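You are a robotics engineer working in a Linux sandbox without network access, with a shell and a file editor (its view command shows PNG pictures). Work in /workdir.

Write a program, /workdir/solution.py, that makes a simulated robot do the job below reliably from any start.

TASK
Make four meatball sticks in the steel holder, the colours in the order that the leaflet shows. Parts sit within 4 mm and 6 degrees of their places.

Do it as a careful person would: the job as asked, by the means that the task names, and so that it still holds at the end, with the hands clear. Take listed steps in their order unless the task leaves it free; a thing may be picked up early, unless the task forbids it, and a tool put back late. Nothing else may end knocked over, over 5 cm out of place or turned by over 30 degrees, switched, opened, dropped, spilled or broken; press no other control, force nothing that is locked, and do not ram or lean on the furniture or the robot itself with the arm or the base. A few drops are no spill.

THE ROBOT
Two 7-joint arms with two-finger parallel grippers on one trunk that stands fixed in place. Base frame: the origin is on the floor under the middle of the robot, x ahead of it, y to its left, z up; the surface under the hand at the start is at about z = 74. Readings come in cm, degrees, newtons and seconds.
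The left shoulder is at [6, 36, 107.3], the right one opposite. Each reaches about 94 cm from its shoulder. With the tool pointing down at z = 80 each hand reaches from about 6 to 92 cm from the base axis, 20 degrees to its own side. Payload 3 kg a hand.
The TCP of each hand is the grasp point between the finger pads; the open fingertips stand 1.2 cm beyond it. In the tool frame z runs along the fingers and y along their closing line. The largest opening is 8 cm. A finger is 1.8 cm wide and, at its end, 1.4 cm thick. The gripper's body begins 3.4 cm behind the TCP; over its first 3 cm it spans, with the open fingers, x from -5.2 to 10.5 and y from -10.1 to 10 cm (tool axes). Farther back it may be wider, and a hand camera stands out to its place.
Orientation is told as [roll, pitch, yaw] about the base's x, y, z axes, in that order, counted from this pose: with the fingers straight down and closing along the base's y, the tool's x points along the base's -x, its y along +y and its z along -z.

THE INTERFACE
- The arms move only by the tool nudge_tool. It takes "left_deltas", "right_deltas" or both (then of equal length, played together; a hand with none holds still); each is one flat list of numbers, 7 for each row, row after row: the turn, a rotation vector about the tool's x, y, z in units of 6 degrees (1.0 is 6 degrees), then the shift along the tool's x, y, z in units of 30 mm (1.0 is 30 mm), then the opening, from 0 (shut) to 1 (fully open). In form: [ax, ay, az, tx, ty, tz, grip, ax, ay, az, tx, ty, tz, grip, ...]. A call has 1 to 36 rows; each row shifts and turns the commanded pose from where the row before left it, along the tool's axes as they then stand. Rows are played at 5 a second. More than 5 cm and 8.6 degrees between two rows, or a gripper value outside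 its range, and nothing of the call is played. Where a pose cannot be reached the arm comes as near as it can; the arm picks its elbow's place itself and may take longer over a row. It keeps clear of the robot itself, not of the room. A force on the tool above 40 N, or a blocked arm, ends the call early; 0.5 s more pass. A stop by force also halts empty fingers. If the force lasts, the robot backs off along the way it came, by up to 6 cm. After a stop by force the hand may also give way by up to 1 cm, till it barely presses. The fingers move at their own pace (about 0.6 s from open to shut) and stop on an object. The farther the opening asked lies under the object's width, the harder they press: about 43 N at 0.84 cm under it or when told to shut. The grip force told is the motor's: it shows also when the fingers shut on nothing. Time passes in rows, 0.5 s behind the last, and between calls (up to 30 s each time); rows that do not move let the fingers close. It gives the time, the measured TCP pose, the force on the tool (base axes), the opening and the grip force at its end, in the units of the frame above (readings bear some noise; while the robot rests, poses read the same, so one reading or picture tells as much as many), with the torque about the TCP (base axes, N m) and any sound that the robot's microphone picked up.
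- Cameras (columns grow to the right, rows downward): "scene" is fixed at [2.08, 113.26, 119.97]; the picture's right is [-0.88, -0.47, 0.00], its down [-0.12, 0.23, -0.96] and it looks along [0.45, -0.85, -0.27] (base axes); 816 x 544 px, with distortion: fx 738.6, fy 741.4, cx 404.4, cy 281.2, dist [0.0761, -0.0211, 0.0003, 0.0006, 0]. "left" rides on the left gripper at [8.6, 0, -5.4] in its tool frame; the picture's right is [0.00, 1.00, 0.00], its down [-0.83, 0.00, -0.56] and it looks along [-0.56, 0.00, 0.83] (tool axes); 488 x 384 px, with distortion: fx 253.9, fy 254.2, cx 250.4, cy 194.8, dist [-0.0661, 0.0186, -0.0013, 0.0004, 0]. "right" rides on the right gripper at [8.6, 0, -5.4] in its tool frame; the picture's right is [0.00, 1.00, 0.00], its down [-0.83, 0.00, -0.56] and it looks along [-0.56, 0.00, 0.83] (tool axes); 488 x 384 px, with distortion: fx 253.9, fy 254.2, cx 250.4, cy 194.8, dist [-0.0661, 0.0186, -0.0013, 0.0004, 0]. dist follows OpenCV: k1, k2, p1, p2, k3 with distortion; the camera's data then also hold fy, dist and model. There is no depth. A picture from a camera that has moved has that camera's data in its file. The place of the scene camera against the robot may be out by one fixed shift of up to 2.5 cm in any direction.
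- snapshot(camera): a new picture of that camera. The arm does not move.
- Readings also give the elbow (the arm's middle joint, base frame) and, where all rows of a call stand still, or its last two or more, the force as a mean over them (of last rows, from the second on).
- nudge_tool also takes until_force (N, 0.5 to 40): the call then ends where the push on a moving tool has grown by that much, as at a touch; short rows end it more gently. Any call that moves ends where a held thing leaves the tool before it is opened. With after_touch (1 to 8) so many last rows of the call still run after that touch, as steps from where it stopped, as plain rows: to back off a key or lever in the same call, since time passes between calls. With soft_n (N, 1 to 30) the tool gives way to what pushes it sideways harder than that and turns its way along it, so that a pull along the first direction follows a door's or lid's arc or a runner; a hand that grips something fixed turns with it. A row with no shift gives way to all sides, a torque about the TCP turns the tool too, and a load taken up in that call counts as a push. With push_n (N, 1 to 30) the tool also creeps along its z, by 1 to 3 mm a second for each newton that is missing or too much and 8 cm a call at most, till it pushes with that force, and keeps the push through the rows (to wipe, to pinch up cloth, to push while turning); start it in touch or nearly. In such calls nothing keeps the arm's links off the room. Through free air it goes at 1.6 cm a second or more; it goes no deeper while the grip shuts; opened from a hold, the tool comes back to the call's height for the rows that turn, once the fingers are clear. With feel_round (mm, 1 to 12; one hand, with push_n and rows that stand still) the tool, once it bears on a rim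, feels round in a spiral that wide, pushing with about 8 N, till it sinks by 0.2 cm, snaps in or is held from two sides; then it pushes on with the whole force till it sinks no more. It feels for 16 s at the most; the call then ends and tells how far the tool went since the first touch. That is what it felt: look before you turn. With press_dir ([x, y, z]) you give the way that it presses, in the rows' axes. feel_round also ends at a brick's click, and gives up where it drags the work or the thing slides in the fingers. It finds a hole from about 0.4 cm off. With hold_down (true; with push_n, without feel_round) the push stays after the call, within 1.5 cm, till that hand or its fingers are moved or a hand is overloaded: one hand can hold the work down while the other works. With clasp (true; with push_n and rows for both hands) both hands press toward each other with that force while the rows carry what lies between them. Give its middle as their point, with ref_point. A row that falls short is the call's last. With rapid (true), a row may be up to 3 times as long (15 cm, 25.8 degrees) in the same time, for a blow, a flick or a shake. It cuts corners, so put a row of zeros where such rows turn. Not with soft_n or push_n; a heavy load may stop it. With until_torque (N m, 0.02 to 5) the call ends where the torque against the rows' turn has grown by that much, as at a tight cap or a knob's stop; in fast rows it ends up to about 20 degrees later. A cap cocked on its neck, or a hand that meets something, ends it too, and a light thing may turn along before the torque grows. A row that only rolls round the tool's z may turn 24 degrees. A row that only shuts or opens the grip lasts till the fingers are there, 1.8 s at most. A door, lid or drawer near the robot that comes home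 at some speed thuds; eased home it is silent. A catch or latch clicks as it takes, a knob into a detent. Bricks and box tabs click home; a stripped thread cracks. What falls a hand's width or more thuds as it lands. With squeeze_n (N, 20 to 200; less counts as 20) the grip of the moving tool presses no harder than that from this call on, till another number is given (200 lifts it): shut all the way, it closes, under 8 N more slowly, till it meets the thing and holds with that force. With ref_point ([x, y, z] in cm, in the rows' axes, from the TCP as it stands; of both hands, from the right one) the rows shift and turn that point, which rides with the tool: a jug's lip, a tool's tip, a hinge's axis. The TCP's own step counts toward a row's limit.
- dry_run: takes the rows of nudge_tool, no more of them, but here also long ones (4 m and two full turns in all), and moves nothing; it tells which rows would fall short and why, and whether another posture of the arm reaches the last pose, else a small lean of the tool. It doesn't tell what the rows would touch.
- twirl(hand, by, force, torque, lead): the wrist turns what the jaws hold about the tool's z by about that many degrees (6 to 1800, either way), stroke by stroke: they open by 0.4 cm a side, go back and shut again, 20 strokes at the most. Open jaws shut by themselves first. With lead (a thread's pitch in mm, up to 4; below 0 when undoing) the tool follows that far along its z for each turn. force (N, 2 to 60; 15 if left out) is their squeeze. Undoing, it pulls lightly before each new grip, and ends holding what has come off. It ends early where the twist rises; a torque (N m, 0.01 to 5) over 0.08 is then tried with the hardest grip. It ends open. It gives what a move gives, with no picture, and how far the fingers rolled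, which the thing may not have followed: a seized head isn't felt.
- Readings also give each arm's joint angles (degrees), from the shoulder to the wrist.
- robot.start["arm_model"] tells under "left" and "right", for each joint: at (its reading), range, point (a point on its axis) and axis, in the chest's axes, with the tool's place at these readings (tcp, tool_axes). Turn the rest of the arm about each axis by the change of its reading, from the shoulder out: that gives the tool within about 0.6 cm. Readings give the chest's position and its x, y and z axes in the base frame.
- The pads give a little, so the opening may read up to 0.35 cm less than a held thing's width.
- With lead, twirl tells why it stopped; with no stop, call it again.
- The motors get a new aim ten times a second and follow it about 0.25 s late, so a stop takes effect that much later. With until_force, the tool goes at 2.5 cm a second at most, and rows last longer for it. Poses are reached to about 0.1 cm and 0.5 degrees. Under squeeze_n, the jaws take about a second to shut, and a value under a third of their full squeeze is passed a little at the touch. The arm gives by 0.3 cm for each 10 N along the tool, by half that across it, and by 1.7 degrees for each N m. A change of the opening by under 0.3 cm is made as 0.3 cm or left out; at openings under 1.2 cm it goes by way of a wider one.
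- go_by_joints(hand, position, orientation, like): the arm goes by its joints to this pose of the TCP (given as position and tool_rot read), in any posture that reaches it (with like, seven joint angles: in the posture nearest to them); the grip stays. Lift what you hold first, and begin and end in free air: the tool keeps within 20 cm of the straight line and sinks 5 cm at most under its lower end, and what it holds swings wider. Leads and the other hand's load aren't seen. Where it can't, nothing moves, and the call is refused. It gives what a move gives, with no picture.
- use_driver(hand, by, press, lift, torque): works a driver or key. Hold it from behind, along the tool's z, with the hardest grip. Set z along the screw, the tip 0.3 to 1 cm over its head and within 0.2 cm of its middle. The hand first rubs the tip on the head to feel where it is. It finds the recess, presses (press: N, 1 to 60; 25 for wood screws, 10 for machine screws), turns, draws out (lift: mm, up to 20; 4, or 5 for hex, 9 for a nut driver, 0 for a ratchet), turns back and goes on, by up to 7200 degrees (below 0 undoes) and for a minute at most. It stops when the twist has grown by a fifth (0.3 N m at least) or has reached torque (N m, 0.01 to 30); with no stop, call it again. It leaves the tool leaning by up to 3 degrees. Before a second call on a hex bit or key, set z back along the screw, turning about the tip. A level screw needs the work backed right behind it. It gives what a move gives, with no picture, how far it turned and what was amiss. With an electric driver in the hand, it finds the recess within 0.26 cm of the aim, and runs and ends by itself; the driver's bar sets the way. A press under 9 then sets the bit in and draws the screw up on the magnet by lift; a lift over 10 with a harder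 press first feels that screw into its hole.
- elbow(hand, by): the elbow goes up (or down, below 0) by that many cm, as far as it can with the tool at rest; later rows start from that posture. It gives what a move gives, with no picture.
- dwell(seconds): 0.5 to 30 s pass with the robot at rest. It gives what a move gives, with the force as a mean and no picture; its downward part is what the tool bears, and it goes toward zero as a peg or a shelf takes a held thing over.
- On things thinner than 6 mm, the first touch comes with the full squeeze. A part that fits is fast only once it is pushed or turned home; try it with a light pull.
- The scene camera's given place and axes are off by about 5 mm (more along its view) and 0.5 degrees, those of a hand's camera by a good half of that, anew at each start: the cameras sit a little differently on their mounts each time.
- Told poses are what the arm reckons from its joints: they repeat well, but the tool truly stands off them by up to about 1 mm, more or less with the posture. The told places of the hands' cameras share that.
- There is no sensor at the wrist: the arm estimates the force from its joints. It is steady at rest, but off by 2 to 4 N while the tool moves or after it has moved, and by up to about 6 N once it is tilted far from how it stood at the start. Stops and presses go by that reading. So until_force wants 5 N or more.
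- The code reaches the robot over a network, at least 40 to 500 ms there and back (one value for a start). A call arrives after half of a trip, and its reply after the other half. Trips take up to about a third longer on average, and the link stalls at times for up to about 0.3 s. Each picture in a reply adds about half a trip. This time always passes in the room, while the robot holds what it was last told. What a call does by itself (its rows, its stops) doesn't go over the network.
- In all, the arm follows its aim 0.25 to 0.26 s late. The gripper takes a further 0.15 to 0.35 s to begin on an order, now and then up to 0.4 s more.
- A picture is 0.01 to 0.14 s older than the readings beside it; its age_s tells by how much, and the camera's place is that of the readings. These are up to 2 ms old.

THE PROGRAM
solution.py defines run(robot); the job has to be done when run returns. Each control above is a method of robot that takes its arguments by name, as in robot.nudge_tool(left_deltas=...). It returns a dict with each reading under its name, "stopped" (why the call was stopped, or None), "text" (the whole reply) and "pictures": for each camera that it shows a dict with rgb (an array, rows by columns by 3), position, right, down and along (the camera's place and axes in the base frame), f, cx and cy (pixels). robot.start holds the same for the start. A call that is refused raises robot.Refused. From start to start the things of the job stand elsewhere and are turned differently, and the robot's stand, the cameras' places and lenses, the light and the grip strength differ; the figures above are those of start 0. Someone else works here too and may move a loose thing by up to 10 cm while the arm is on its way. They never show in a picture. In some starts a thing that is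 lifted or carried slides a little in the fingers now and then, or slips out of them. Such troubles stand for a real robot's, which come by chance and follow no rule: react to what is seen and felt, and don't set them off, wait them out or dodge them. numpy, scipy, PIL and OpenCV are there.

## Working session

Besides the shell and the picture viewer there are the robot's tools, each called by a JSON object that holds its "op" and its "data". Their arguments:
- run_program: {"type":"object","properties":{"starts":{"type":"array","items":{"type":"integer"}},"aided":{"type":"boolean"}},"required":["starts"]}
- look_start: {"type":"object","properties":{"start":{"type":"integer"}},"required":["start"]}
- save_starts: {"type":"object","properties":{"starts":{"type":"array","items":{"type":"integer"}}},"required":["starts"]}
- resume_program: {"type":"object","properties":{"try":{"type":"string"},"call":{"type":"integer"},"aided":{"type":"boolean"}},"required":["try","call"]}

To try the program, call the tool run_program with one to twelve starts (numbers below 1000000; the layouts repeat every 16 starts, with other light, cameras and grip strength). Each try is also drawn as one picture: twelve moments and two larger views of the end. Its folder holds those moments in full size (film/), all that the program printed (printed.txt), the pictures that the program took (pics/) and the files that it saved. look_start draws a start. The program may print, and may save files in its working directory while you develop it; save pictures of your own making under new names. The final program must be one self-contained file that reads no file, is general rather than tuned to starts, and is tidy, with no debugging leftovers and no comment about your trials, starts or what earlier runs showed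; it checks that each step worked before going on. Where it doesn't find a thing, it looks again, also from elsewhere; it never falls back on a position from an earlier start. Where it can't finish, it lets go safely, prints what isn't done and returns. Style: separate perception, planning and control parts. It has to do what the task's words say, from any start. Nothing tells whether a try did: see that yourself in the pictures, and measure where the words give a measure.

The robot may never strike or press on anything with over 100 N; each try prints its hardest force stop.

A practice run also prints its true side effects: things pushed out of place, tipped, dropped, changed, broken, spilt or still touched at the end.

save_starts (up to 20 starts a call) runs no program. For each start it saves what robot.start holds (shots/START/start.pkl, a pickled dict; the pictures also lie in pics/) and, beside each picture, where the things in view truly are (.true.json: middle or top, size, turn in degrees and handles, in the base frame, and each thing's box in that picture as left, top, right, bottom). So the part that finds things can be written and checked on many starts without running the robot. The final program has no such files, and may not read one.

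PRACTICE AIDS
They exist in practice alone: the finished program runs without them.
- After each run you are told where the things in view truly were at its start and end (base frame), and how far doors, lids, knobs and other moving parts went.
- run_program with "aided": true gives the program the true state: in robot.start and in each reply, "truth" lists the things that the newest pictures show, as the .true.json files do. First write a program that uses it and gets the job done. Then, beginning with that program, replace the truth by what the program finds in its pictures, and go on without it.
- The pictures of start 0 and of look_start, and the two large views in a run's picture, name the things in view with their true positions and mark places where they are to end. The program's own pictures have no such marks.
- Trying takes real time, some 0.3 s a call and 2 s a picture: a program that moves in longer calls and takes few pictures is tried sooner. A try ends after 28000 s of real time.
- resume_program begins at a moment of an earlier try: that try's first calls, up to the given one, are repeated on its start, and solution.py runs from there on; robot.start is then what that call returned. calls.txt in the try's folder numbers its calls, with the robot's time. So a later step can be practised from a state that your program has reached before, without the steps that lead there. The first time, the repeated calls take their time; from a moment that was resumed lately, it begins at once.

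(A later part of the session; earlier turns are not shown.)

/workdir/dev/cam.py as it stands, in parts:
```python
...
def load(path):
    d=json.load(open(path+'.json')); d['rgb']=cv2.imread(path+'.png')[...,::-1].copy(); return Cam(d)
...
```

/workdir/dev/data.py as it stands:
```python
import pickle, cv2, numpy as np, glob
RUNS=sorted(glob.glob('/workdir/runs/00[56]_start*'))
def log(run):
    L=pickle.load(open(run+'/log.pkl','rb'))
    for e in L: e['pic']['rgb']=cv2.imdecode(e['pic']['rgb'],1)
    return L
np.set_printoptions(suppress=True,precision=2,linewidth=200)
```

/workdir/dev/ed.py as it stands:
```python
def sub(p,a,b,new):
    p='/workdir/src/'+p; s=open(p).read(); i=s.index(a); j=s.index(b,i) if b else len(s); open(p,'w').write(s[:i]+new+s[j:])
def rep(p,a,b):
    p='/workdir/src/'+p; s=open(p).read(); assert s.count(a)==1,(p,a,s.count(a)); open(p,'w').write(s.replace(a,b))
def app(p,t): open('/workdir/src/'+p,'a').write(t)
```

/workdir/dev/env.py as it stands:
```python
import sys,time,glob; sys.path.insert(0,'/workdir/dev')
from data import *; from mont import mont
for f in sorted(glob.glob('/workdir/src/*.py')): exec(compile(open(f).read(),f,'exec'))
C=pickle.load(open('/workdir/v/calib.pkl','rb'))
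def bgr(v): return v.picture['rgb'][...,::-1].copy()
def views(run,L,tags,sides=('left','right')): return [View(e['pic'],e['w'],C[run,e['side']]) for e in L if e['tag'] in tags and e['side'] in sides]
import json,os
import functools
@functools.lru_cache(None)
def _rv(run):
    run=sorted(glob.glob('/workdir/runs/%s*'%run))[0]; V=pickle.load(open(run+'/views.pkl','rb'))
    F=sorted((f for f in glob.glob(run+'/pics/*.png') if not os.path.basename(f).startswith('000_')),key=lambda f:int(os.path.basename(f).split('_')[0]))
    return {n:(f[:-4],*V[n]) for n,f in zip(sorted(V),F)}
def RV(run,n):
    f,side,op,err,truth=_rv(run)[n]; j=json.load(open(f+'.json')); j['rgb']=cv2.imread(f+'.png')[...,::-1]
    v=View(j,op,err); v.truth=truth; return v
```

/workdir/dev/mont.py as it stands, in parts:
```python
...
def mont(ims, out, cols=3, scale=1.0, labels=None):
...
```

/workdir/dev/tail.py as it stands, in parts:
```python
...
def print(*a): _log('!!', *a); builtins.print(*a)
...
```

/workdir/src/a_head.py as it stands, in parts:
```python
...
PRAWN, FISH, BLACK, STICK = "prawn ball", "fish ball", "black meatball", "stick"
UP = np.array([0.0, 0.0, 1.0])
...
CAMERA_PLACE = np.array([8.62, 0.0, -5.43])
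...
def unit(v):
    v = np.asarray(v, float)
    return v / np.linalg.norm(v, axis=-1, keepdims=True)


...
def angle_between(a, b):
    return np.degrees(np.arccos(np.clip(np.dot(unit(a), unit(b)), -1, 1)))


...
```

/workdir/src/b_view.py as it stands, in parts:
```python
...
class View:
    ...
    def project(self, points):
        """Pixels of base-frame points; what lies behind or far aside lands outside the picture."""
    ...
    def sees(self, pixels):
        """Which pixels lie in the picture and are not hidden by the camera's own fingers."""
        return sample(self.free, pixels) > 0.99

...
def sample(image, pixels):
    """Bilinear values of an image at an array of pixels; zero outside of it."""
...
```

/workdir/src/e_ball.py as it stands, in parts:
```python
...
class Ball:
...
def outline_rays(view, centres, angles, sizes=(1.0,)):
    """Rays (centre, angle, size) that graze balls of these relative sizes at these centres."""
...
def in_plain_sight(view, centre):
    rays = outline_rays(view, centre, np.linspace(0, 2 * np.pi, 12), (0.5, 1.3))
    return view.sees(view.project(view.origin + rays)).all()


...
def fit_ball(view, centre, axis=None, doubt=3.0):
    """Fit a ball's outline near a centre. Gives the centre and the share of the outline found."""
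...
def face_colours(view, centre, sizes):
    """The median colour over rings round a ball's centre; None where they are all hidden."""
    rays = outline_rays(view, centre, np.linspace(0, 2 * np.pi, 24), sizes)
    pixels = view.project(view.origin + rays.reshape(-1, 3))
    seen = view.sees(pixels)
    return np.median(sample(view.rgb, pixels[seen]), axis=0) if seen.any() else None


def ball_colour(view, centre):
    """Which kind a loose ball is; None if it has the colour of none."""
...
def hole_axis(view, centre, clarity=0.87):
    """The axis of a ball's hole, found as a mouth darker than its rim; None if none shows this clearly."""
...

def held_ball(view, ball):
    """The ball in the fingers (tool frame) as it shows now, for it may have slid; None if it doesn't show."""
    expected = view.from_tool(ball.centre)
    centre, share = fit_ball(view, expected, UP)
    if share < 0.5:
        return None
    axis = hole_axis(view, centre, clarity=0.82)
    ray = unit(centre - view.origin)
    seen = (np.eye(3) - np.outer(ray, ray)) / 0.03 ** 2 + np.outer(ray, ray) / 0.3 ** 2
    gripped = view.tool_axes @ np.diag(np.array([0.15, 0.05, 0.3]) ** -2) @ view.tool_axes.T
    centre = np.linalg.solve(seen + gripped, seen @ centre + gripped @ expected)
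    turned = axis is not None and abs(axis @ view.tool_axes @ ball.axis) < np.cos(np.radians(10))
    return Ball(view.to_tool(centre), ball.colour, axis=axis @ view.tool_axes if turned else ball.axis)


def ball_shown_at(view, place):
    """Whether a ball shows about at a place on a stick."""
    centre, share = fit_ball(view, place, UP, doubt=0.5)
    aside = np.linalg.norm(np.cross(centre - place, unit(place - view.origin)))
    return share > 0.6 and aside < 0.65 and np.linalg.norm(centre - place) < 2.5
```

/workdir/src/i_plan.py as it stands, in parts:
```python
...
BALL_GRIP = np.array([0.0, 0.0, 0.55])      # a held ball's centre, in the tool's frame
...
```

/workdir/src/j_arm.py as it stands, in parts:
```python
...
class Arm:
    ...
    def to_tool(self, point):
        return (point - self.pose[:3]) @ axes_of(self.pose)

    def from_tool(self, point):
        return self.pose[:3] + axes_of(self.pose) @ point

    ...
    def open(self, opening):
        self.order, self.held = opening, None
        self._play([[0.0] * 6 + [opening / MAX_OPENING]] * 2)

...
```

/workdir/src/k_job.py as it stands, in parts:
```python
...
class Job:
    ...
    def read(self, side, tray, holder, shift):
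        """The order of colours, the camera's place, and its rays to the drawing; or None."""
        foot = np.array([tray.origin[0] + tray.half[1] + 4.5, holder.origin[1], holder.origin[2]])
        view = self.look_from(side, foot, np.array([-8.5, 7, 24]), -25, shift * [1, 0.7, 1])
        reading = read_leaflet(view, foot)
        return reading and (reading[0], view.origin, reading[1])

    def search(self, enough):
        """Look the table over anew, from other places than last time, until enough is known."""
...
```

View /workdir/v/t.png

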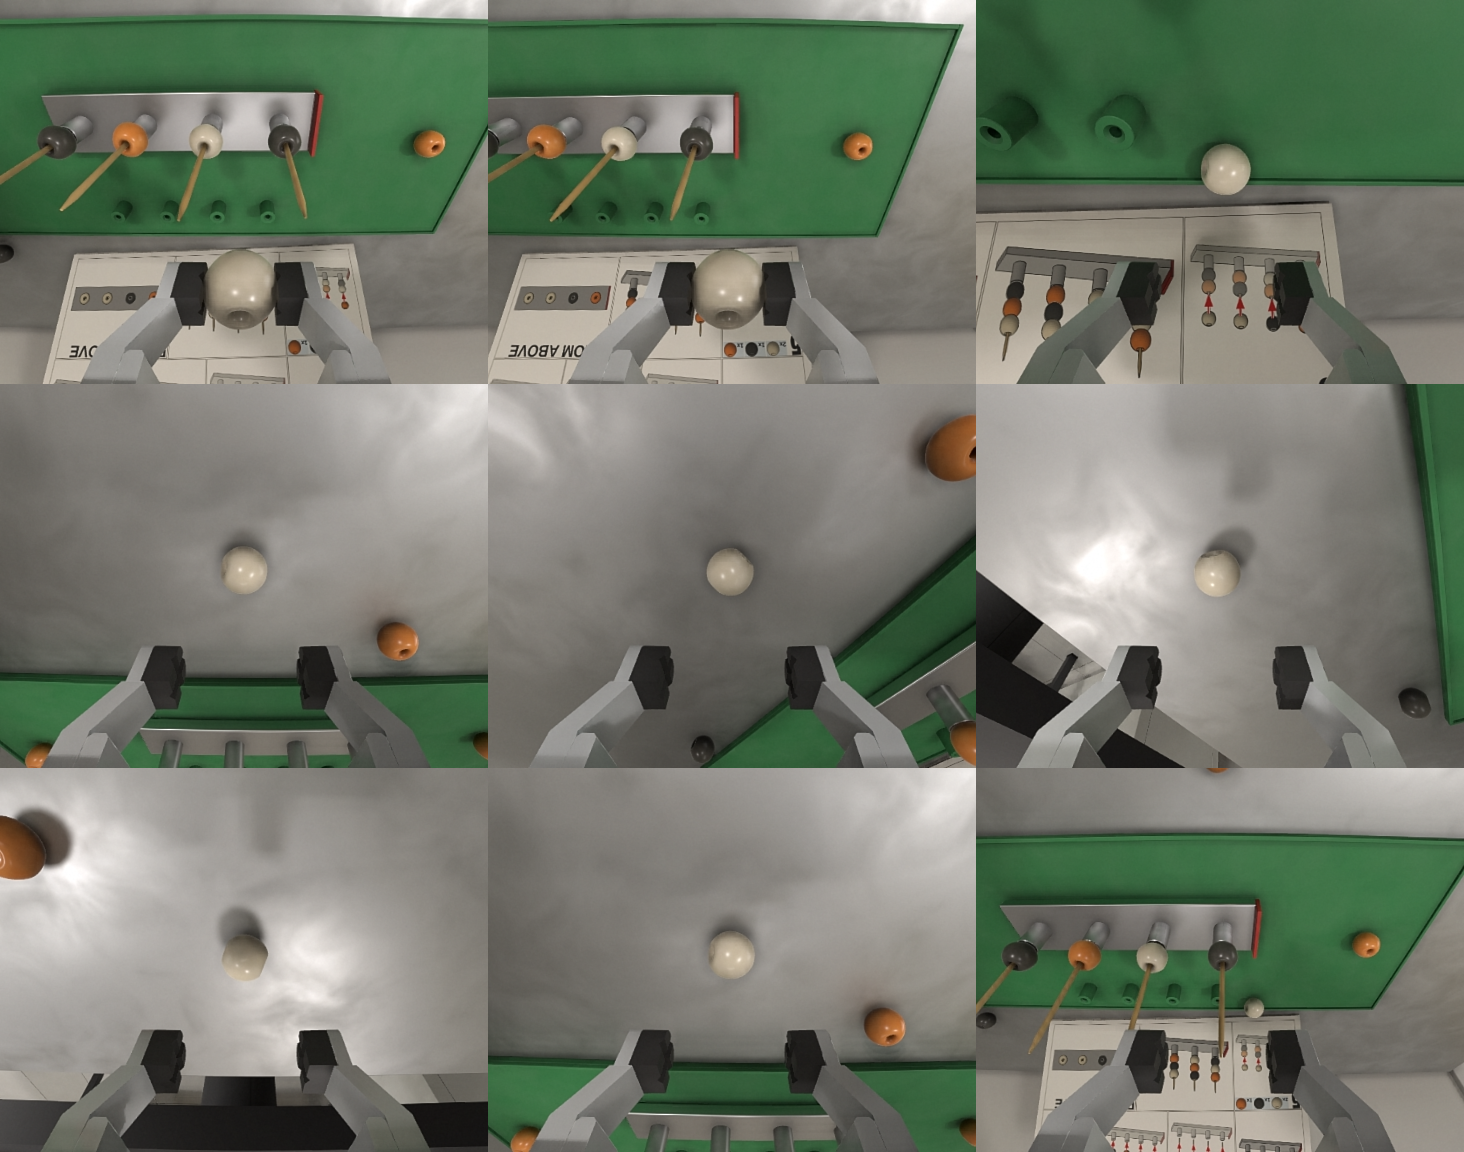

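```bash
cd /workdir && ls runs; cat > dev/h1.py <<'E'
exec(open('/workdir/dev/env.py').read())
import re
np.set_printoptions(suppress=True,precision=2,linewidth=200)
def cases():
    out=[]
    for run in sorted(glob.glob('/workdir/runs/0*')):
        if not os.path.exists(run+'/views.pkl'): continue
        name=os.path.basename(run)
        for l in open(run+'/out.txt'):
            m=re.search(r'= held_ball \(V(\d+), (\w+) ?@\[([^\]]*)\]\[([^\]]*)\]',l)
            if not m: continue
            n=int(m[1]); c=np.array(m[3].split(),float); ax=np.array(m[4].split(),float)
            col={'prawn':PRAWN,'fish':FISH,'black':BLACK}[m[2]]
            vs=[RV(name,k) for k in (n-2,n) if k in _rv(name)]
            if vs[-1].truth is None: continue
            out.append((name,n,Ball(c,col,axis=ax),vs))
    return out
def true_of(v,ball):
    t=min((t for t in v.truth if 'ball' in t['name']),key=lambda t:np.linalg.norm(t['centre']-v.from_tool(ball.centre)))
    return v.to_tool(np.array(t['centre'])),t['tilt']
if __name__=='__main__':
    E=[]
    for name,n,ball,vs in cases():
        t,tilt=true_of(vs[-1],ball); r=[held_ball(v,ball) for v in vs]
        e=[None if x is None else x.centre-t for x in r]
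        E.append([np.full(3,np.nan) if x is None else x for x in e][-2:]+[ball.centre-t] if len(e)==2 else np.full((3,3),np.nan))
        if any(x is None or np.abs(x).max()>0.2 for x in e) or np.abs(ball.centre-t).max()>0.2: print(name,n,ball.colour[:5],'exp',ball.centre-t,'fit',*e,tilt)
    E=np.array(E); print(len(E)); print(np.nanmean(E,0)); print(np.nanstd(E,0))
E
python dev/h1.py
```

```text
002_start14
003_start0
004_start0
005_start1
005_start9
006_start10
006_start14
006_start15
006_start29
006_start5
006_start6
007_start0
008_start0
009_start0
009_start1
009_start2
009_start3
010_start3
010_start7
011_start11
011_start12
011_start2
011_start3
012_start10
012_start4
012_start5
012_start6
012_start8
012_start9
009_start0 378 fish  exp [ 0.02 -0.07  0.04] fit [-0.   -0.08  0.06] [ 0.22 -0.07  0.07] 2
009_start0 383 fish  exp [ 0.02 -0.05 -0.03] fit [-0.   -0.07 -0.02] [ 0.22 -0.06 -0.01] 2
009_start2 151 black exp [-0.23  0.   -0.09] fit [-0.21 -0.    0.03] [-0.2   0.    0.03] 1
009_start2 172 prawn exp [-0.24 -0.04 -0.07] fit [-0.22 -0.03  0.05] [-0.24 -0.04  0.04] 0
009_start2 305 black exp [-0.25 -0.1   0.01] fit [-0.24 -0.11  0.08] [-0.24 -0.11  0.08] 3
009_start2 330 prawn exp [-0.25  0.02  0.02] fit [-0.28  0.01  0.06] [-0.27  0.02  0.06] 0
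009_start2 335 prawn exp [-0.17 -0.   -0.02] fit [-0.2  -0.02  0.03] [-0.21 -0.01  0.03] 0
009_start2 340 prawn exp [-0.25  0.02  0.02] fit [-0.28  0.02  0.06] [-0.28  0.03  0.06] 0
009_start2 358 prawn exp [-0.27 -0.04 -0.12] fit [-0.27 -0.05 -0.02] [-0.27 -0.05 -0.02] 1
009_start2 411 fish  exp [-0.22 -0.05 -0.03] fit [-0.17 -0.03  0.04] [-0.19 -0.04  0.03] 0
009_start2 430 black exp [-0.4  -0.04  0.02] fit [-0.38 -0.04  0.05] [-0.38 -0.04  0.05] 0
009_start2 435 black exp [-0.31 -0.06  0.09] fit [-0.28 -0.04  0.12] [-0.29 -0.05  0.13] 1
009_start2 440 black exp [-0.33 -0.09  0.11] fit [-0.3  -0.09  0.14] [-0.31 -0.09  0.15] 0
009_start2 445 black exp [-0.32 -0.05  0.08] fit [-0.3  -0.04  0.12] [-0.3  -0.04  0.12] 0
009_start3 162 fish  exp [-0.05 -0.02  0.23] fit [0.05 0.01 0.15] [ 0.01 -0.    0.15] 0
009_start3 200 fish  exp [-0.06 -0.04  0.26] fit [-0.07 -0.05  0.16] [-0.07 -0.04  0.15] 1
009_start3 205 fish  exp [-0.07 -0.06  0.23] fit [-0.03 -0.04  0.12] [-0.08 -0.08  0.14] 1
009_start3 224 prawn exp [-0.07 -0.04  0.22] fit [-0.12 -0.03  0.15] [-0.12 -0.04  0.15] 1
009_start3 243 black exp [-0.14  0.    0.22] fit [-0.17 -0.01  0.15] [-0.17 -0.01  0.15] 0
009_start3 304 fish  exp [-0.09 -0.16  0.28] fit None [ 0.28 -0.29  0.14] 1
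009_start3 309 fish  exp [-0.12 -0.15  0.21] fit [-0.09 -0.17  0.16] None 1
009_start3 314 fish  exp [-0.07 -0.18  0.25] fit [-0.06 -0.2   0.21] [ 0.05 -0.08  0.15] 1
012_start10 193 black exp [-0.22  0.12  0.09] fit [-0.21  0.12  0.1 ] [-0.22  0.12  0.11] 0
012_start10 272 fish  exp [-0.05  0.1   0.08] fit [-0.05  0.11  0.06] [0.24 0.1  0.09] 1
012_start10 312 black exp [-0.13  0.19  0.01] fit [-0.15  0.2   0.07] [-0.15  0.2   0.07] 1
012_start10 776 prawn exp [-0.18  0.11  0.06] fit [-0.2   0.09  0.03] [-0.2   0.1   0.03] 4
012_start4 362 fish  exp [ 0.08 -0.03 -0.1 ] fit [ 0.23 -0.02 -0.1 ] [ 0.29 -0.01 -0.09] 0
012_start5 166 prawn exp [-0.21  0.09  0.02] fit [-0.2   0.09  0.06] [-0.21  0.08  0.06] 2
012_start5 226 fish  exp [-0.03  0.08  0.12] fit [0.04 0.08 0.06] [0.37 0.09 0.1 ] 1
012_start6 190 fish  exp [0.21 0.12 0.04] fit [0.18 0.13 0.01] [0.18 0.13 0.01] 1
012_start6 306 prawn exp [0.08 0.03 0.2 ] fit [0.   0.02 0.12] [0.   0.02 0.12] 3
012_start6 370 fish  exp [0.23 0.15 0.05] fit [0.29 0.13 0.  ] [0.21 0.15 0.  ] 1
012_start9 166 prawn exp [-0.22 -0.06 -0.05] fit [-0.21 -0.05  0.03] [-0.21 -0.06  0.03] 1
012_start9 204 black exp [-0.25 -0.   -0.03] fit [-0.22  0.    0.02] [-0.22 -0.    0.02] 0
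012_start9 225 prawn exp [-0.24 -0.03  0.08] fit [-0.24 -0.02  0.11] [-0.24 -0.02  0.11] 1
012_start9 260 black exp [-0.33 -0.02  0.03] fit [-0.27 -0.03  0.12] [-0.28 -0.03  0.12] 1
184
[[-0.07  0.03  0.05]
 [-0.06  0.03  0.05]
 [-0.06  0.03  0.03]]
[[0.1  0.08 0.06]
 [0.12 0.08 0.06]
 [0.11 0.08 0.08]]
```

```bash
cd /workdir && cat > dev/h2.py <<'E'
exec(open('/workdir/dev/h1.py').read().split("if __name__")[0])
ims=[];lab=[]
for name,n,ball,vs in cases():
    t,tilt=true_of(vs[-1],ball); r=[held_ball(v,ball) for v in vs]
    e=[None if x is None else x.centre-ball.centre for x in r]
    if any(x is None or np.abs(x).max()>0.13 for x in e) or tilt%180>5 and tilt<175:
        print(name,n,ball.colour[:5],'truth-exp',t-ball.centre,'fit-exp',*e,tilt,vs[-1].opening)
        for v in vs[-1:]:
            im=cv2.resize(bgr(v)[225:365,180:320],None,fx=2.2,fy=2.2,interpolation=cv2.INTER_CUBIC)
            ims.append(im); lab.append('%s %d'%(name,n))
mont(ims[:24],'v/t.png',6,labels=lab)
E
python dev/h2.py; grep -h "stick" runs/009_start2/out.txt | grep -n "measure_stick  ->" | grep -c None
```

```text
009_start0 373 fish  truth-exp [ 0.01  0.06 -0.1 ] fit-exp [0.2  0.01 0.03] [-0.02 -0.    0.02] 2 2.49
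009_start0 378 fish  truth-exp [-0.02  0.07 -0.04] fit-exp [-0.02 -0.    0.01] [0.2  0.01 0.03] 2 2.49
009_start0 383 fish  truth-exp [-0.02  0.05  0.03] fit-exp [-0.02 -0.01  0.02] [ 0.2  -0.01  0.03] 2 2.49
009_start2 232 fish  truth-exp [ 0.05 -0.02  0.  ] fit-exp [0.01 0.01 0.08] [0.23 0.01 0.1 ] 1 2.65
009_start2 247 fish  truth-exp [ 0.08 -0.03  0.03] fit-exp [0.11 0.   0.09] [ 0.18 -0.02  0.09] 0 2.65
009_start3 304 fish  truth-exp [ 0.09  0.16 -0.28] fit-exp None [ 0.38 -0.13 -0.14] 1 2.57
009_start3 309 fish  truth-exp [ 0.12  0.15 -0.21] fit-exp [ 0.02 -0.03 -0.06] None 1 2.57
012_start10 272 fish  truth-exp [ 0.05 -0.1  -0.08] fit-exp [-0.    0.   -0.01] [0.28 0.   0.01] 1 2.59
012_start10 320 black truth-exp [ 0.1  -0.17 -0.13] fit-exp [-0.04  0.01 -0.11] [-0.04  0.01 -0.11] 9 2.42
012_start10 755 black truth-exp [ 0.09 -0.17 -0.09] fit-exp [-0.03  0.   -0.03] [-0.03  0.01 -0.03] 8 2.42
012_start4 362 fish  truth-exp [-0.08  0.03  0.1 ] fit-exp [0.15 0.01 0.  ] [0.21 0.02 0.  ] 0 2.58
012_start4 381 fish  truth-exp [0.04 0.11 0.06] fit-exp [ 0.08 -0.    0.03] [0.22 0.01 0.04] 0 2.46
012_start5 187 fish  truth-exp [ 0.09 -0.03 -0.04] fit-exp [ 0.16  0.   -0.  ] [ 0.19  0.01 -0.  ] 1 2.48
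012_start5 226 fish  truth-exp [ 0.03 -0.08 -0.12] fit-exp [ 0.07  0.01 -0.06] [ 0.4   0.02 -0.02] 1 2.63
012_start5 582 fish  truth-exp [ 0.16 -0.08 -0.12] fit-exp [ 0.22 -0.02 -0.04] [-0.   -0.01 -0.07] 4 2.63
012_start9 395 fish  truth-exp [ 0.2  -0.02 -0.06] fit-exp [ 0.15 -0.01  0.04] [0.09 0.01 0.03] 1 2.61
0
```

View /workdir/v/t.png

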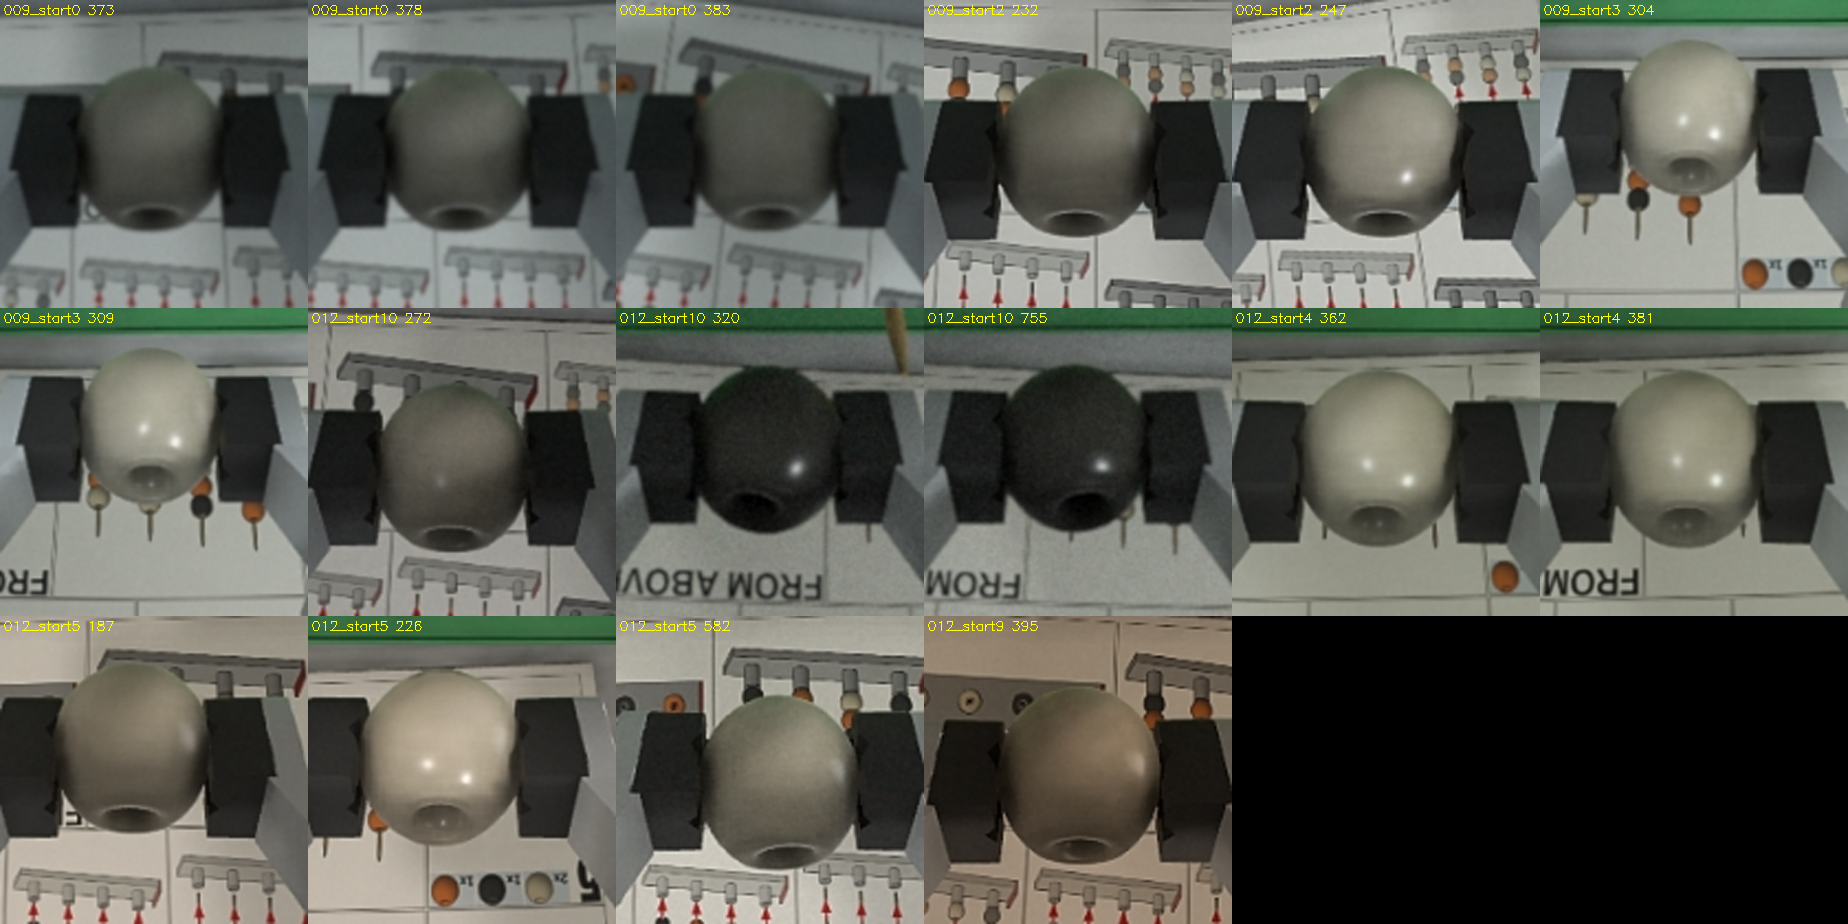

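```bash
cd /workdir && grep -n -A22 "V430" runs/009_start2/out.txt | sed -n 1,45p | cut -c1-220; echo ......; grep -c "held_ball" runs/012_*/out.txt;  grep -c "> thread_ball" runs/012_*/out.txt
```

```text
597:        look V430 [69.29 11.04 95.36] [('stick', [70.7, 14.7, 83.3], 1), ('stick', [70.7, 8.3, 83.3], 0), ('black', [70.7, 14.8, 80.5], 0), ('fish', [70.7, 8.2, 80.5], 0), ('black', [69.0, 11.0, 94.7], 0), ('prawn', 
598:    = measure_stick  -> (S[70.76  8.15 76.35]>[70.79  8.21 90.35], V430)
599:    = held_ball (V430, black@[ 0.   -0.    0.62][-0.18 -0.   -0.98]) -> None
600-    > measure_stick  t=547
601-        #432 r 1  [69.21, 11.01, 95.29] [0.2, -9.7, 14.7] w 2.61 [0.7, 0.3, -0.2] 
602-        look V433 [69.28 11.04 95.33] [('stick', [70.7, 14.7, 83.3], 1), ('stick', [70.7, 8.3, 83.3], 0), ('black', [70.7, 14.8, 80.5], 0), ('fish', [70.7, 8.2, 80.5], 0), ('black', [69.0, 11.0, 94.7], 0), ('prawn', 
603-        #434 r 3  [70.74, 4.9, 95.25] [0.3, -10.1, 14.8] w 2.61 [0.5, 1.0, 1.5] 
604-        look V435 [70.82  4.9  95.27] [('stick', [70.7, 8.3, 83.3], 0), ('stick', [70.7, 1.6, 83.3], 1), ('fish', [70.8, 1.6, 85.4], 0), ('prawn', [70.6, 1.7, 80.5], 0), ('fish', [70.7, 8.2, 80.5], 0), ('black', [70.
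605-    = measure_stick  -> (S[70.8   8.17 76.35]>[70.88  8.27 90.35], V435)
606-    = held_ball (V435, black@[ 0.   -0.    0.62][-0.18 -0.   -0.98]) -> None
607-    > measure_stick  t=551
608-        #437 r 2  [71.59, 4.97, 95.27] [-0.2, -10.2, 30.1] w 2.61 [-0.4, 0.9, 0.4] 
609-        look V438 [71.74  4.97 95.35] [('stick', [70.7, 8.3, 83.3], 0), ('stick', [70.7, 1.6, 83.3], 1), ('fish', [70.8, 1.6, 85.4], 0), ('prawn', [70.6, 1.7, 80.5], 0), ('fish', [70.7, 8.2, 80.5], 0), ('black', [71.
610-        #439 r 3  [68.38, 10.51, 95.31] [-0.2, -10.2, 30.1] w 2.61 [0.1, 0.2, 0.0] 
611-        look V440 [68.45 10.54 95.36] [('stick', [70.7, 14.7, 83.3], 1), ('stick', [70.7, 8.3, 83.3], 0), ('black', [70.7, 14.8, 80.5], 0), ('fish', [70.7, 8.2, 80.5], 0), ('black', [68.2, 10.5, 94.8], 0), ('prawn', 
612-    = measure_stick  -> (S[70.82  8.19 76.35]>[70.85  8.27 90.35], V440)
613-    = held_ball (V440, black@[ 0.   -0.    0.62][-0.18 -0.   -0.98]) -> None
614-    > measure_stick  t=554
615-        #442 r 4  [69.83, 11.43, 95.21] [0.1, -9.6, 0.5] w 2.61 [1.6, 0.2, -0.1] 
616-        look V443 [69.99 11.41 95.31] [('stick', [70.7, 14.7, 83.3], 1), ('stick', [70.7, 8.3, 83.3], 0), ('black', [70.7, 14.8, 80.5], 0), ('fish', [70.7, 8.2, 80.5], 0), ('black', [69.7, 11.4, 94.7], 0), ('prawn', 
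617-        #444 r 3  [69.89, 4.98, 95.37] [0.0, -10.1, -0.4] w 2.61 [0.3, 1.7, 0.7] 
618-        look V445 [70.02  4.95 95.39] [('stick', [70.7, 8.3, 83.3], 0), ('stick', [70.7, 1.6, 83.3], 1), ('fish', [70.8, 1.6, 85.4], 0), ('prawn', [70.6, 1.7, 80.5], 0), ('fish', [70.7, 8.2, 80.5], 0), ('black', [69.
619-    = measure_stick  -> (S[70.75  8.19 76.35]>[70.83  8.25 90.35], V445)
620-    = held_ball (V445, black@[ 0.   -0.    0.62][-0.18 -0.   -0.98]) -> None
621-!! a black meatball did not go onto its stick
......
runs/012_start10/out.txt:52
runs/012_start4/out.txt:12
runs/012_start5/out.txt:11
runs/012_start6/out.txt:12
runs/012_start8/out.txt:12
runs/012_start9/out.txt:12
runs/012_start10/out.txt:22
runs/012_start4/out.txt:12
runs/012_start5/out.txt:11
runs/012_start6/out.txt:12
runs/012_start8/out.txt:12
runs/012_start9/out.txt:12
```

```bash
cd /workdir && sed -n 388,440p runs/012_start10/out.txt | cut -c1-250
```

```text
  = stack_reaches  -> True
> add_ball (2) t=337
  = plan_ball  -> Plan(23 black@[ 58.86 -24.88  76.12] right pick [ 58.86 -24.88  76.67   0.     0.     0.  ] place [0. 0.])
  > examine (Plan(23 black@[ 58.86 -24.88  76.12] right pick [ 58.86 -24.88  76.67   0.     0.     0.  ] place [0. 0.])) t=337
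      #300 l 17  [42.1, 45.02, 104.02] [-0.1, -0.4, -0.3] w 3.96 [1.5, -1.4, -0.8] 
      #302 r 12  [58.8, -24.98, 83.45] [-0.4, 0.2, 0.1] w 4.63 [-1.8, -2.1, -1.1] 
      look V303 [ 58.87 -24.88  83.47] [('black', [58.7, -25.2, 76.1], 0)]
    = hole_axis (V303, [ 58.8  -24.99  76.12]) -> [0.03 0.06 1.  ]
  > take_ball  t=344
      #304 r 2  [58.87, -25.04, 79.35] [0.3, -0.2, -0.4] w 4.63 [-1.3, -0.2, -0.2] 
    > grasp ([ 58.8  -24.99  76.67   0.     0.     0.  ], 2.80) t=346
        #305 r 6 F [58.82, -24.96, 76.65] [-0.4, 0.1, 0.1] w 4.63 [-1.4, -2.1, 0.0] 
        #306 r 1  [58.81, -24.96, 76.65] [-0.4, 0.1, 0.1] w 2.47 [-1.5, -2.1, 0.2] 
      #307 r 3  [58.74, -24.99, 83.64] [-0.4, 0.2, 0.1] w 2.47 [-0.9, -1.1, 1.0] 
  > thread_ball (2, [65.82 -8.07 90.32  0.    0.    0.  ]) t=351
    > measure_stick  t=351
        #309 r 10  [65.8, -11.31, 95.42] [0.0, 0.0, 0.1] w 2.47 [-1.9, -1.3, -2.2] 
        look V310 [ 65.86 -11.24  95.46] [('stick', [65.6, -8.0, 83.3], 2), ('stick', [65.6, -14.8, 83.3], 1), ('black', [65.7, -11.4, 94.9], 1), ('prawn', [65.6, -8.1, 80.5], 0), ('black', [65.6, -14.8, 80.5], 0)]
        #311 r 3  [65.66, -4.89, 95.38] [0.0, 0.0, 0.1] w 2.47 [-1.5, 0.2, -0.5] 
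        look V312 [65.74 -4.81 95.42] [('stick', [65.7, -1.7, 83.3], 1), ('stick', [65.6, -8.0, 83.3], 2), ('prawn', [65.7, -1.6, 83.0], 0), ('fish', [65.7, -1.7, 80.5], 0), ('black', [65.6, -5.0, 94.9], 1), ('prawn', [65.6, -8.1, 80.5], 0)]
    = measure_stick  -> (S[65.75 -8.11 76.35]>[65.67 -7.58 90.34], V312)
      = hole_axis (V312, [65.83 -4.8  94.78]) -> [ 0.1  -0.01  1.  ]
    = held_ball (V312, black@[ 0.01 -0.    0.53][ 0.   -0.01 -1.  ]) -> black@[-0.01  0.01  0.59][ 0.   -0.01 -1.  ]
      #313 r 2  [65.69, -7.54, 93.55] [0.1, -0.1, 0.1] w 2.47 [-1.4, -0.5, -0.7] 
      #314 r 15 F [65.78, -7.67, 90.14] [-0.2, 0.0, -0.4] w 2.42 [-1.3, -2.5, 0.0] stopped in row 11 (right hand): the force on the tool changed by as much as was asked; the commanded pose now 
      #315 r 2  [65.67, -7.67, 93.83] [0.0, 0.0, -0.4] w 2.42 [-1.5, 0.0, -2.1] 
    > measure_stick  t=360
        #317 r 2  [65.76, -4.85, 95.28] [-0.1, 0.0, 0.1] w 2.42 [-0.4, -1.2, -1.2] 
        look V318 [65.78 -4.77 95.32] [('stick', [65.7, -1.7, 83.3], 1), ('stick', [65.7, -8.1, 86.3], 4), ('prawn', [65.7, -1.6, 83.0], 0), ('fish', [65.7, -1.7, 80.5], 0), ('black', [65.7, -4.9, 94.9], 9), ('prawn', [65.7, -7.7, 80.5], 0)]
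        #319 r 3  [65.72, -11.29, 95.36] [0.1, 0.0, 0.1] w 2.42 [-1.9, -1.7, -2.1] 
        look V320 [ 65.79 -11.25  95.36] [('stick', [65.7, -8.1, 86.3], 4), ('stick', [65.6, -14.8, 83.3], 1), ('black', [65.7, -11.4, 94.9], 9), ('prawn', [65.7, -7.7, 80.5], 0), ('black', [65.6, -14.8, 80.5], 0)]
    = measure_stick  -> (S[65.89 -7.29 76.35]>[65.75 -8.24 90.32], V320)
      = hole_axis (V320, [ 65.88 -11.22  94.85]) -> [ 0.1  -0.17  0.98]
    = held_ball (V320, black@[-0.01  0.01  0.59][ 0.   -0.01 -1.  ]) -> black@[-0.05  0.02  0.48][-0.1  -0.17 -0.98]
      #321 r 2  [66.08, -8.27, 94.48] [0.8, -0.5, 0.1] w 2.42 [-1.8, 0.8, 18.1] 
      #322 r 1  [65.95, -8.37, 94.45] [0.9, -0.6, 0.1] w 2.42 [-1.6, 1.2, 38.6] 
      #323 r 1  [65.98, -8.22, 94.38] [0.9, -0.6, 0.2] w 2.42 [-1.8, 0.2, -0.2] stopped in row 1 (right hand): the force on the tool passed its limit at 47 N (the readings are from after the
!! the right hand did not get through
> let_go () t=365
  > set_ball_down () t=365
    = plan_set_down  -> [44.91 -0.02 75.79  0.   -5.    0.  ]
      #325 r 9  [45.03, -0.17, 82.78] [0.2, -4.9, -0.2] w 2.45 [-1.0, -0.9, -0.9] 
      #326 r 2  [44.88, 0.07, 77.32] [-0.1, -5.0, -0.1] w 2.45 [-1.2, -0.1, -1.2] 
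      #327 r 6 F [44.96, -0.01, 75.73] [-0.2, -5.0, 0.4] w 2.45 [-1.4, -0.3, 0.1] 
      #328 r 2  [44.95, -0.02, 75.73] [-0.2, -5.0, 0.3] w 4.63 [-1.4, -0.3, 0.2] 
      #329 r 3  [44.81, 0.01, 82.74] [-0.2, -5.0, 0.4] w 4.63 [-3.1, -3.6, -1.1] 
> add_ball (2) t=373
  = plan_ball  -> Plan(10 black@[45.05  0.01 75.22] right pick [45.05  0.01 75.77  0.    0.    0.  ] place [0. 0.])
  > examine (Plan(10 black@[45.05  0.01 75.22] right pick [45.05  0.01 75.77  0.    0.    0.  ] place [0. 0.])) t=373
      #331 r 1  [45.13, -0.05, 82.8] [0.4, -0.3, -0.2] w 4.63 [-1.9, -1.9, -0.3] 
      look V332 [45.14  0.03 82.82] [('black', [44.3, -1.0, 75.3], 76)]
    = hole_axis (V332, [44.37 -0.85 75.22]) -> None
  > stand_up (Plan(10 black@[44.37 -0.85 75.22] right pick [45.05  0.01 75.77  0.    0.    0.  ] place [0. 0.])) t=374
```

```bash
cd /workdir && cat > dev/h3.py <<'E'
exec(open('/workdir/dev/h1.py').read().split("if __name__")[0])
def outline_strength(view, centres, axis):
    angles = np.linspace(0, 2 * np.pi, 48, endpoint=False)
    rays = outline_rays(view, centres, angles, (0.95, 1.05))
    pixels = view.project(view.origin + rays)
    use = view.sees(pixels).all(2) & (np.abs(unit(rays[:, :, 1] - rays[:, :, 0]) @ axis) < 0.93)
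    step = np.diff(sample(np.dstack([view.lightness, 2 * view.warmth, 3 * view.redness]), pixels), axis=2)[:, :, 0]
    return (np.tanh(np.linalg.norm(step, axis=2) / SAT) * use).sum(1) / np.maximum(use.sum(1),1)
def held2(views, ball):
    ray=unit(ball.centre-CAMERA_PLACE); way=np.cross(ray,[0,1,0])
    g=np.array([a*way+[0,b,0] for a in np.arange(-0.7,0.71,0.025) for b in np.arange(-0.12,0.121,0.04)])
    s=sum(outline_strength(v,v.from_tool(ball.centre+g),UP) for v in views)/len(views)
    k=s.argmax(); return g[k]@way,g[k][1],s[k],s[np.abs((g-g[k])@way)>0.2].max()
CS=cases()
for SAT in (0.1,0.2,0.4):
    R=[]
    for name,n,ball,vs in CS:
        old=held_ball(vs[-1],ball); way=np.cross(unit(ball.centre-CAMERA_PLACE),[0,1,0])
        r=held2(vs,ball); R.append([ball.colour==FISH,*r,np.nan if old is None else (old.centre-ball.centre)@way, held2(vs[-1:],ball)[0]])
    R=np.array(R)
    for f in (0,1):
        Q=R[R[:,0]==f]; print(SAT,f,len(Q),'shift',Q[:,1].mean().round(3),Q[:,1].std().round(3),Q[:,1].min().round(2),Q[:,1].max().round(2),'one view',Q[:,6].min().round(2),Q[:,6].max().round(2),'score min',Q[:,3].min().round(2),'margin',np.sort(Q[:,3]-Q[:,4])[:3],'vs old',np.nanmedian(np.abs(Q[:,1]-Q[:,5])))
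E
python dev/h3.py
```

```text
0.1 0 134 shift -0.019 0.047 -0.15 0.15 one view -0.15 0.1 score min 1.0 margin [0.03 0.04 0.05] vs old 0.014171991855887257
0.1 1 50 shift 0.004 0.045 -0.1 0.08 one view -0.1 0.08 score min 0.96 margin [0.08 0.09 0.09] vs old 0.013423375639941334
0.2 0 134 shift -0.011 0.043 -0.12 0.15 one view -0.12 0.1 score min 0.98 margin [0.16 0.17 0.17] vs old 0.011003677574379747
0.2 1 50 shift 0.004 0.044 -0.1 0.08 one view -0.07 0.08 score min 0.81 margin [0.1  0.14 0.14] vs old 0.011659693876022253
0.4 0 134 shift -0.009 0.041 -0.12 0.1 one view -0.12 0.1 score min 0.89 margin [0.32 0.32 0.33] vs old 0.007822183450409878
0.4 1 50 shift 0.004 0.042 -0.1 0.08 one view -0.07 0.1 score min 0.55 margin [0.04 0.06 0.1 ] vs old 0.012456211211920809
```

```bash
cd /workdir && python - <<'E'
exec(open('dev/ed.py').read())
sub('e_ball.py','def held_ball(','def ball_shown_at','''def held_ball(view, ball):
    """The ball in the fingers (tool frame) as it shows now, for it may have slid or turned."""
    slides = np.array([[-0.15 * slide, aside, slide] for slide in np.arange(-0.9, 0.9, 0.025)
                       for aside in np.linspace(-0.1, 0.1, 5)])
    rays = outline_rays(view, view.from_tool(ball.centre + slides), np.radians(range(0, 360, 8)), (0.95, 1.05))
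    pixels = view.project(view.origin + rays)
    use = view.sees(pixels).all(2) & (np.abs(unit(rays[:, :, 1] - rays[:, :, 0])[..., 2]) < 0.93)
    step = np.diff(sample(np.dstack([view.lightness, 2 * view.warmth, 3 * view.redness]), pixels), axis=2)[:, :, 0]
    outline = (np.tanh(np.linalg.norm(step, axis=2) / 0.25) * use).sum(1) / np.maximum(use.sum(1), 1)
    centre = ball.centre + slides[(outline - 0.1 * np.linalg.norm(slides, axis=1)).argmax()]
    axis = hole_axis(view, view.from_tool(centre), clarity=0.82)
    turned = axis is not None and abs(axis @ view.tool_axes @ ball.axis) < np.cos(np.radians(10))
    return Ball(centre, ball.colour, axis=axis @ view.tool_axes if turned else ball.axis)


''')
E
cat > dev/h4.py <<'E'
exec(open('/workdir/dev/h1.py').read().split("if __name__")[0])
print('way',np.cross(unit(BALL_GRIP-CAMERA_PLACE),[0,1,0]))
R=[];t0=time.time()
for name,n,ball,vs in cases():
    for v in vs:
        r=held_ball(v,ball); 
        off=Ball(ball.centre+[0.05,0,-0.5],ball.colour,axis=ball.axis); r2=held_ball(v,off)
        R.append([*(r.centre-ball.centre),*(r2.centre-r.centre),angle_between(r.axis*np.sign(r.axis@ball.axis),ball.axis)])
        if R[-1][-1]>1 or abs(R[-1][5])>0.15: print(name,n,ball.colour,np.array(R[-1]),true_of(v,ball)[1])
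R=np.array(R); print(R.mean(0),R.std(0),R.min(0),R.max(0),sep='\n'); print((time.time()-t0)/len(R)/2)
E
python dev/h4.py
```

```text
way [-0.57  0.   -0.82]
012_start10 193 black meatball [-0.    0.    0.   -0.02  0.   -0.02 11.34] 0
012_start10 320 black meatball [ 0.02  0.   -0.12 -0.02  0.   -0.05 10.68] 9
012_start10 320 black meatball [ 0.01  0.   -0.1  -0.01  0.   -0.1  11.74] 9
012_start10 755 black meatball [-0.    0.    0.   -0.01  0.05 -0.1  12.36] 8
012_start10 755 black meatball [ 0.    0.   -0.02 -0.02  0.   -0.05 11.82] 8
[-0.    0.    0.   -0.02 -0.01 -0.    0.16]
[0.01 0.02 0.04 0.01 0.02 0.03 1.34]
[-0.02 -0.05 -0.12 -0.03 -0.1  -0.15  0.  ]
[ 0.02  0.1   0.15 -0.    0.05  0.05 12.36]
0.0145987745212472
```

```bash
cd /workdir && sed -i 's/\[\[-0.15 \* slide, aside/[[0.15 * slide, aside/' src/e_ball.py && cat > dev/c1.py <<'E'
exec(open('/workdir/dev/env.py').read())
R=[]
for run in sorted(glob.glob('/workdir/runs/0*')):
    if not os.path.exists(run+'/views.pkl'): continue
    name=os.path.basename(run)
    for n in _rv(name):
        v=RV(name,n)
        if not v.truth: continue
        green=(v.smooth[...,1]>1.25*v.smooth[...,0])&(v.smooth[...,1]>1.1*v.smooth[...,2])
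        tray=np.median(v.rgb[green],axis=0) if green.mean()>0.02 else np.full(3,np.nan)
        allm=np.median(v.rgb.reshape(-1,3),axis=0); 
        for t in v.truth:
            if 'ball' not in t['name']: continue
            c=np.array(t['centre'])
            if np.linalg.norm(c-v.origin)>58 or not in_plain_sight(v,c): continue
            if c[2]>90: continue
            c2,share=fit_ball(v,c,doubt=0.5)
            if share<0.6 or np.linalg.norm(np.cross(c2-c,unit(c-v.origin)))>0.5: continue
            face,ground=(face_colours(v,c2,s) for s in ((0.4,0.6,0.8),(1.6,1.9,2.2)))
            k=['fish','black','prawn'].index(t['name'].split()[1])
            R.append(dict(run=name,n=n,side=_rv(name)[n][1],k=k,c=c,d=np.linalg.norm(c-v.origin),face=face,ground=ground,tray=tray,all=allm,col=ball_colour(v,c2)))
pickle.dump(R,open('/workdir/v/colours.pkl','wb')); print(len(R))
E
time python dev/c1.py
```

```text
7342
real	1m35.137s
user	1m32.081s
sys	0m1.693s
```

```bash
cd /workdir && cat > dev/c2.py <<'E'
import pickle,numpy as np
np.set_printoptions(suppress=True,precision=2,linewidth=200)
R=pickle.load(open('/workdir/v/colours.pkl','rb'))
N=['fish ball','black meatball','prawn ball']
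for on in (0,1):
  print('on stick' if on else 'loose')
  for k in range(3):
    Q=[r for r in R if r['k']==k and (r['c'][2]>79)==on and r['ground'] is not None]
    print(N[k],len(Q),{c:sum(r['col']==c for r in Q) for c in N+[None]})
    q=(0,0.5,2,50,98,99.5,100)
    print('   /ground',np.percentile([r['face'][0]/r['ground'].max() for r in Q],q))
    print('   /tray  ',np.nanpercentile([r['face'][0]/r['tray'][1] for r in Q],q))
    print('   /all  ',np.nanpercentile([r['face'][0]/r['all'].max() for r in Q],q))
    print('   abs    ',np.percentile([r['face'][0] for r in Q],q))
    print('   R/B    ',np.percentile([r['face'][0]/r['face'][2] for r in Q],q))
    print('   R/G    ',np.percentile([r['face'][0]/r['face'][1] for r in Q],q))
for r in R:
    if r['col']!=N[r['k']] and r['c'][2]<79: print(r['run'],r['n'],N[r['k']],r['col'],r['c'],round(r['d']),r['face'],r['ground'],r['tray'])
E
python dev/c2.py | head -90
```

```text
loose
fish ball 2165 {'fish ball': 2156, 'black meatball': 7, 'prawn ball': 2, None: 0}
   /ground [0.77 0.85 1.02 1.45 1.79 1.85 1.91]
   /tray   [0.73 0.76 0.78 1.34 1.79 1.98 2.24]
   /all   [0.7  0.73 0.76 1.26 1.6  1.69 1.77]
   abs     [ 56.    61.84  66.87 135.7  186.39 196.24 211.83]
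   R/B     [1.04 1.05 1.06 1.21 1.49 1.56 2.12]
   R/G     [0.94 0.96 0.97 1.03 1.17 1.18 1.46]
black meatball 1395 {'fish ball': 3, 'black meatball': 1391, 'prawn ball': 1, None: 0}
   /ground [0.18 0.21 0.29 0.56 0.64 0.68 1.49]
   /tray   [0.25 0.29 0.32 0.51 0.64 0.68 1.33]
   /all   [0.24 0.27 0.29 0.46 0.6  0.64 1.28]
   abs     [ 20.51  26.18  30.91  50.09  67.17  71.65 152.62]
   R/B     [0.95 0.96 0.97 1.11 1.38 1.43 3.41]
   R/G     [0.88 0.9  0.91 0.99 1.1  1.15 1.65]
prawn ball 1513 {'fish ball': 0, 'black meatball': 0, 'prawn ball': 1513, None: 0}
   /ground [0.61 0.81 0.93 1.41 1.84 1.88 1.98]
   /tray   [0.75 0.9  0.97 1.44 1.79 1.86 2.09]
   /all   [0.72 0.82 0.92 1.3  1.6  1.7  1.82]
   abs     [ 69.32  77.8   84.65 142.76 192.67 198.74 209.73]
   R/B     [2.26 2.46 2.61 3.14 4.11 4.33 4.45]
   R/G     [1.34 1.43 1.46 1.58 1.77 1.81 1.84]
on stick
fish ball 648 {'fish ball': 572, 'black meatball': 4, 'prawn ball': 72, None: 0}
   /ground [0.66 0.74 0.8  1.3  1.9  2.03 2.23]
   /tray   [0.78 0.85 0.93 1.44 1.68 1.72 1.81]
   /all   [0.73 0.8  0.9  1.37 1.62 1.65 1.77]
   abs     [ 75.82  78.99  88.97 140.58 191.94 200.4  204.09]
   R/B     [1.05 1.05 1.06 1.23 2.6  2.81 3.27]
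   R/G     [0.96 0.97 0.97 1.05 1.43 1.52 1.61]
black meatball 828 {'fish ball': 44, 'black meatball': 742, 'prawn ball': 42, None: 0}
   /ground [0.23 0.32 0.36 0.53 1.2  1.27 1.31]
   /tray   [0.29 0.33 0.37 0.54 1.38 1.48 1.58]
   /all   [0.28 0.31 0.35 0.51 1.33 1.39 1.48]
   abs     [ 25.23  30.79  33.71  52.43 138.3  154.95 168.32]
   R/B     [0.95 0.98 1.01 1.16 2.77 3.05 3.43]
   R/G     [0.91 0.93 0.94 1.01 1.52 1.59 1.75]
prawn ball 793 {'fish ball': 6, 'black meatball': 60, 'prawn ball': 727, None: 0}
   /ground [0.28 0.35 0.39 1.37 1.83 1.89 1.94]
   /tray   [0.45 0.6  0.65 1.42 1.73 1.8  1.82]
   /all   [0.46 0.57 0.6  1.34 1.66 1.76 1.81]
   abs     [ 41.55  56.34  63.65 133.06 189.66 200.35 211.32]
   R/B     [1.19 1.25 1.36 3.05 4.07 4.24 4.46]
   R/G     [0.98 0.99 1.03 1.56 1.81 1.83 1.88]
009_start1 203 black meatball fish ball [ 67.4 -10.5  76.1] 34 [69.41 63.22 47.99] [46.62 81.97 49.12] [ 59. 104.  64.]
009_start1 333 black meatball fish ball [ 67.4 -10.5  76.1] 34 [60.48 55.83 44.19] [42.36 75.52 44.92] [54. 97. 59.]
009_start1 380 black meatball prawn ball [ 67.4 -10.5  76.1] 32 [152.62  92.56  44.74] [ 56.54 102.27  62.68] [ 63. 115.  72.]
012_start4 279 fish ball prawn ball [70.  -9.9 76.1] 39 [146.05 106.71  71.61] [52.52 93.51 55.16] [ 56. 103.  61.]
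012_start4 348 fish ball prawn ball [70.  -9.9 76.1] 38 [129.09  88.15  60.91] [46.12 81.15 47.3 ] [48. 90. 53.]
012_start5 53 black meatball fish ball [ 90.5 -30.7  75.2] 55 [60.82 56.44 48.07] [75.25 73.04 65.98] [48. 90. 54.]
012_start5 280 fish ball black meatball [49.6 -2.1 75.3] 15 [144.98 133.38 114.34] [184.02 178.79 174.61] [nan nan nan]
012_start5 305 fish ball black meatball [49.7 -2.  75.3] 15 [144.55 133.13 113.02] [184.4  179.98 175.04] [nan nan nan]
012_start5 330 fish ball black meatball [49.6 -2.  75.3] 15 [133.82 122.23 104.48] [169.29 165.28 161.18] [nan nan nan]
012_start5 355 fish ball black meatball [49.7 -2.  75.3] 15 [148.29 137.1  115.78] [189.18 184.81 180.37] [nan nan nan]
012_start5 380 fish ball black meatball [49.6 -1.9 75.3] 15 [142.07 130.73 112.02] [183.36 178.83 174.24] [nan nan nan]
012_start5 405 fish ball black meatball [49.6 -1.9 75.3] 15 [136.67 125.74 107.41] [174.94 170.41 165.97] [nan nan nan]
012_start5 430 fish ball black meatball [49.6 -1.9 75.3] 15 [152.78 140.95 120.05] [192.89 187.52 183.2 ] [nan nan nan]
```

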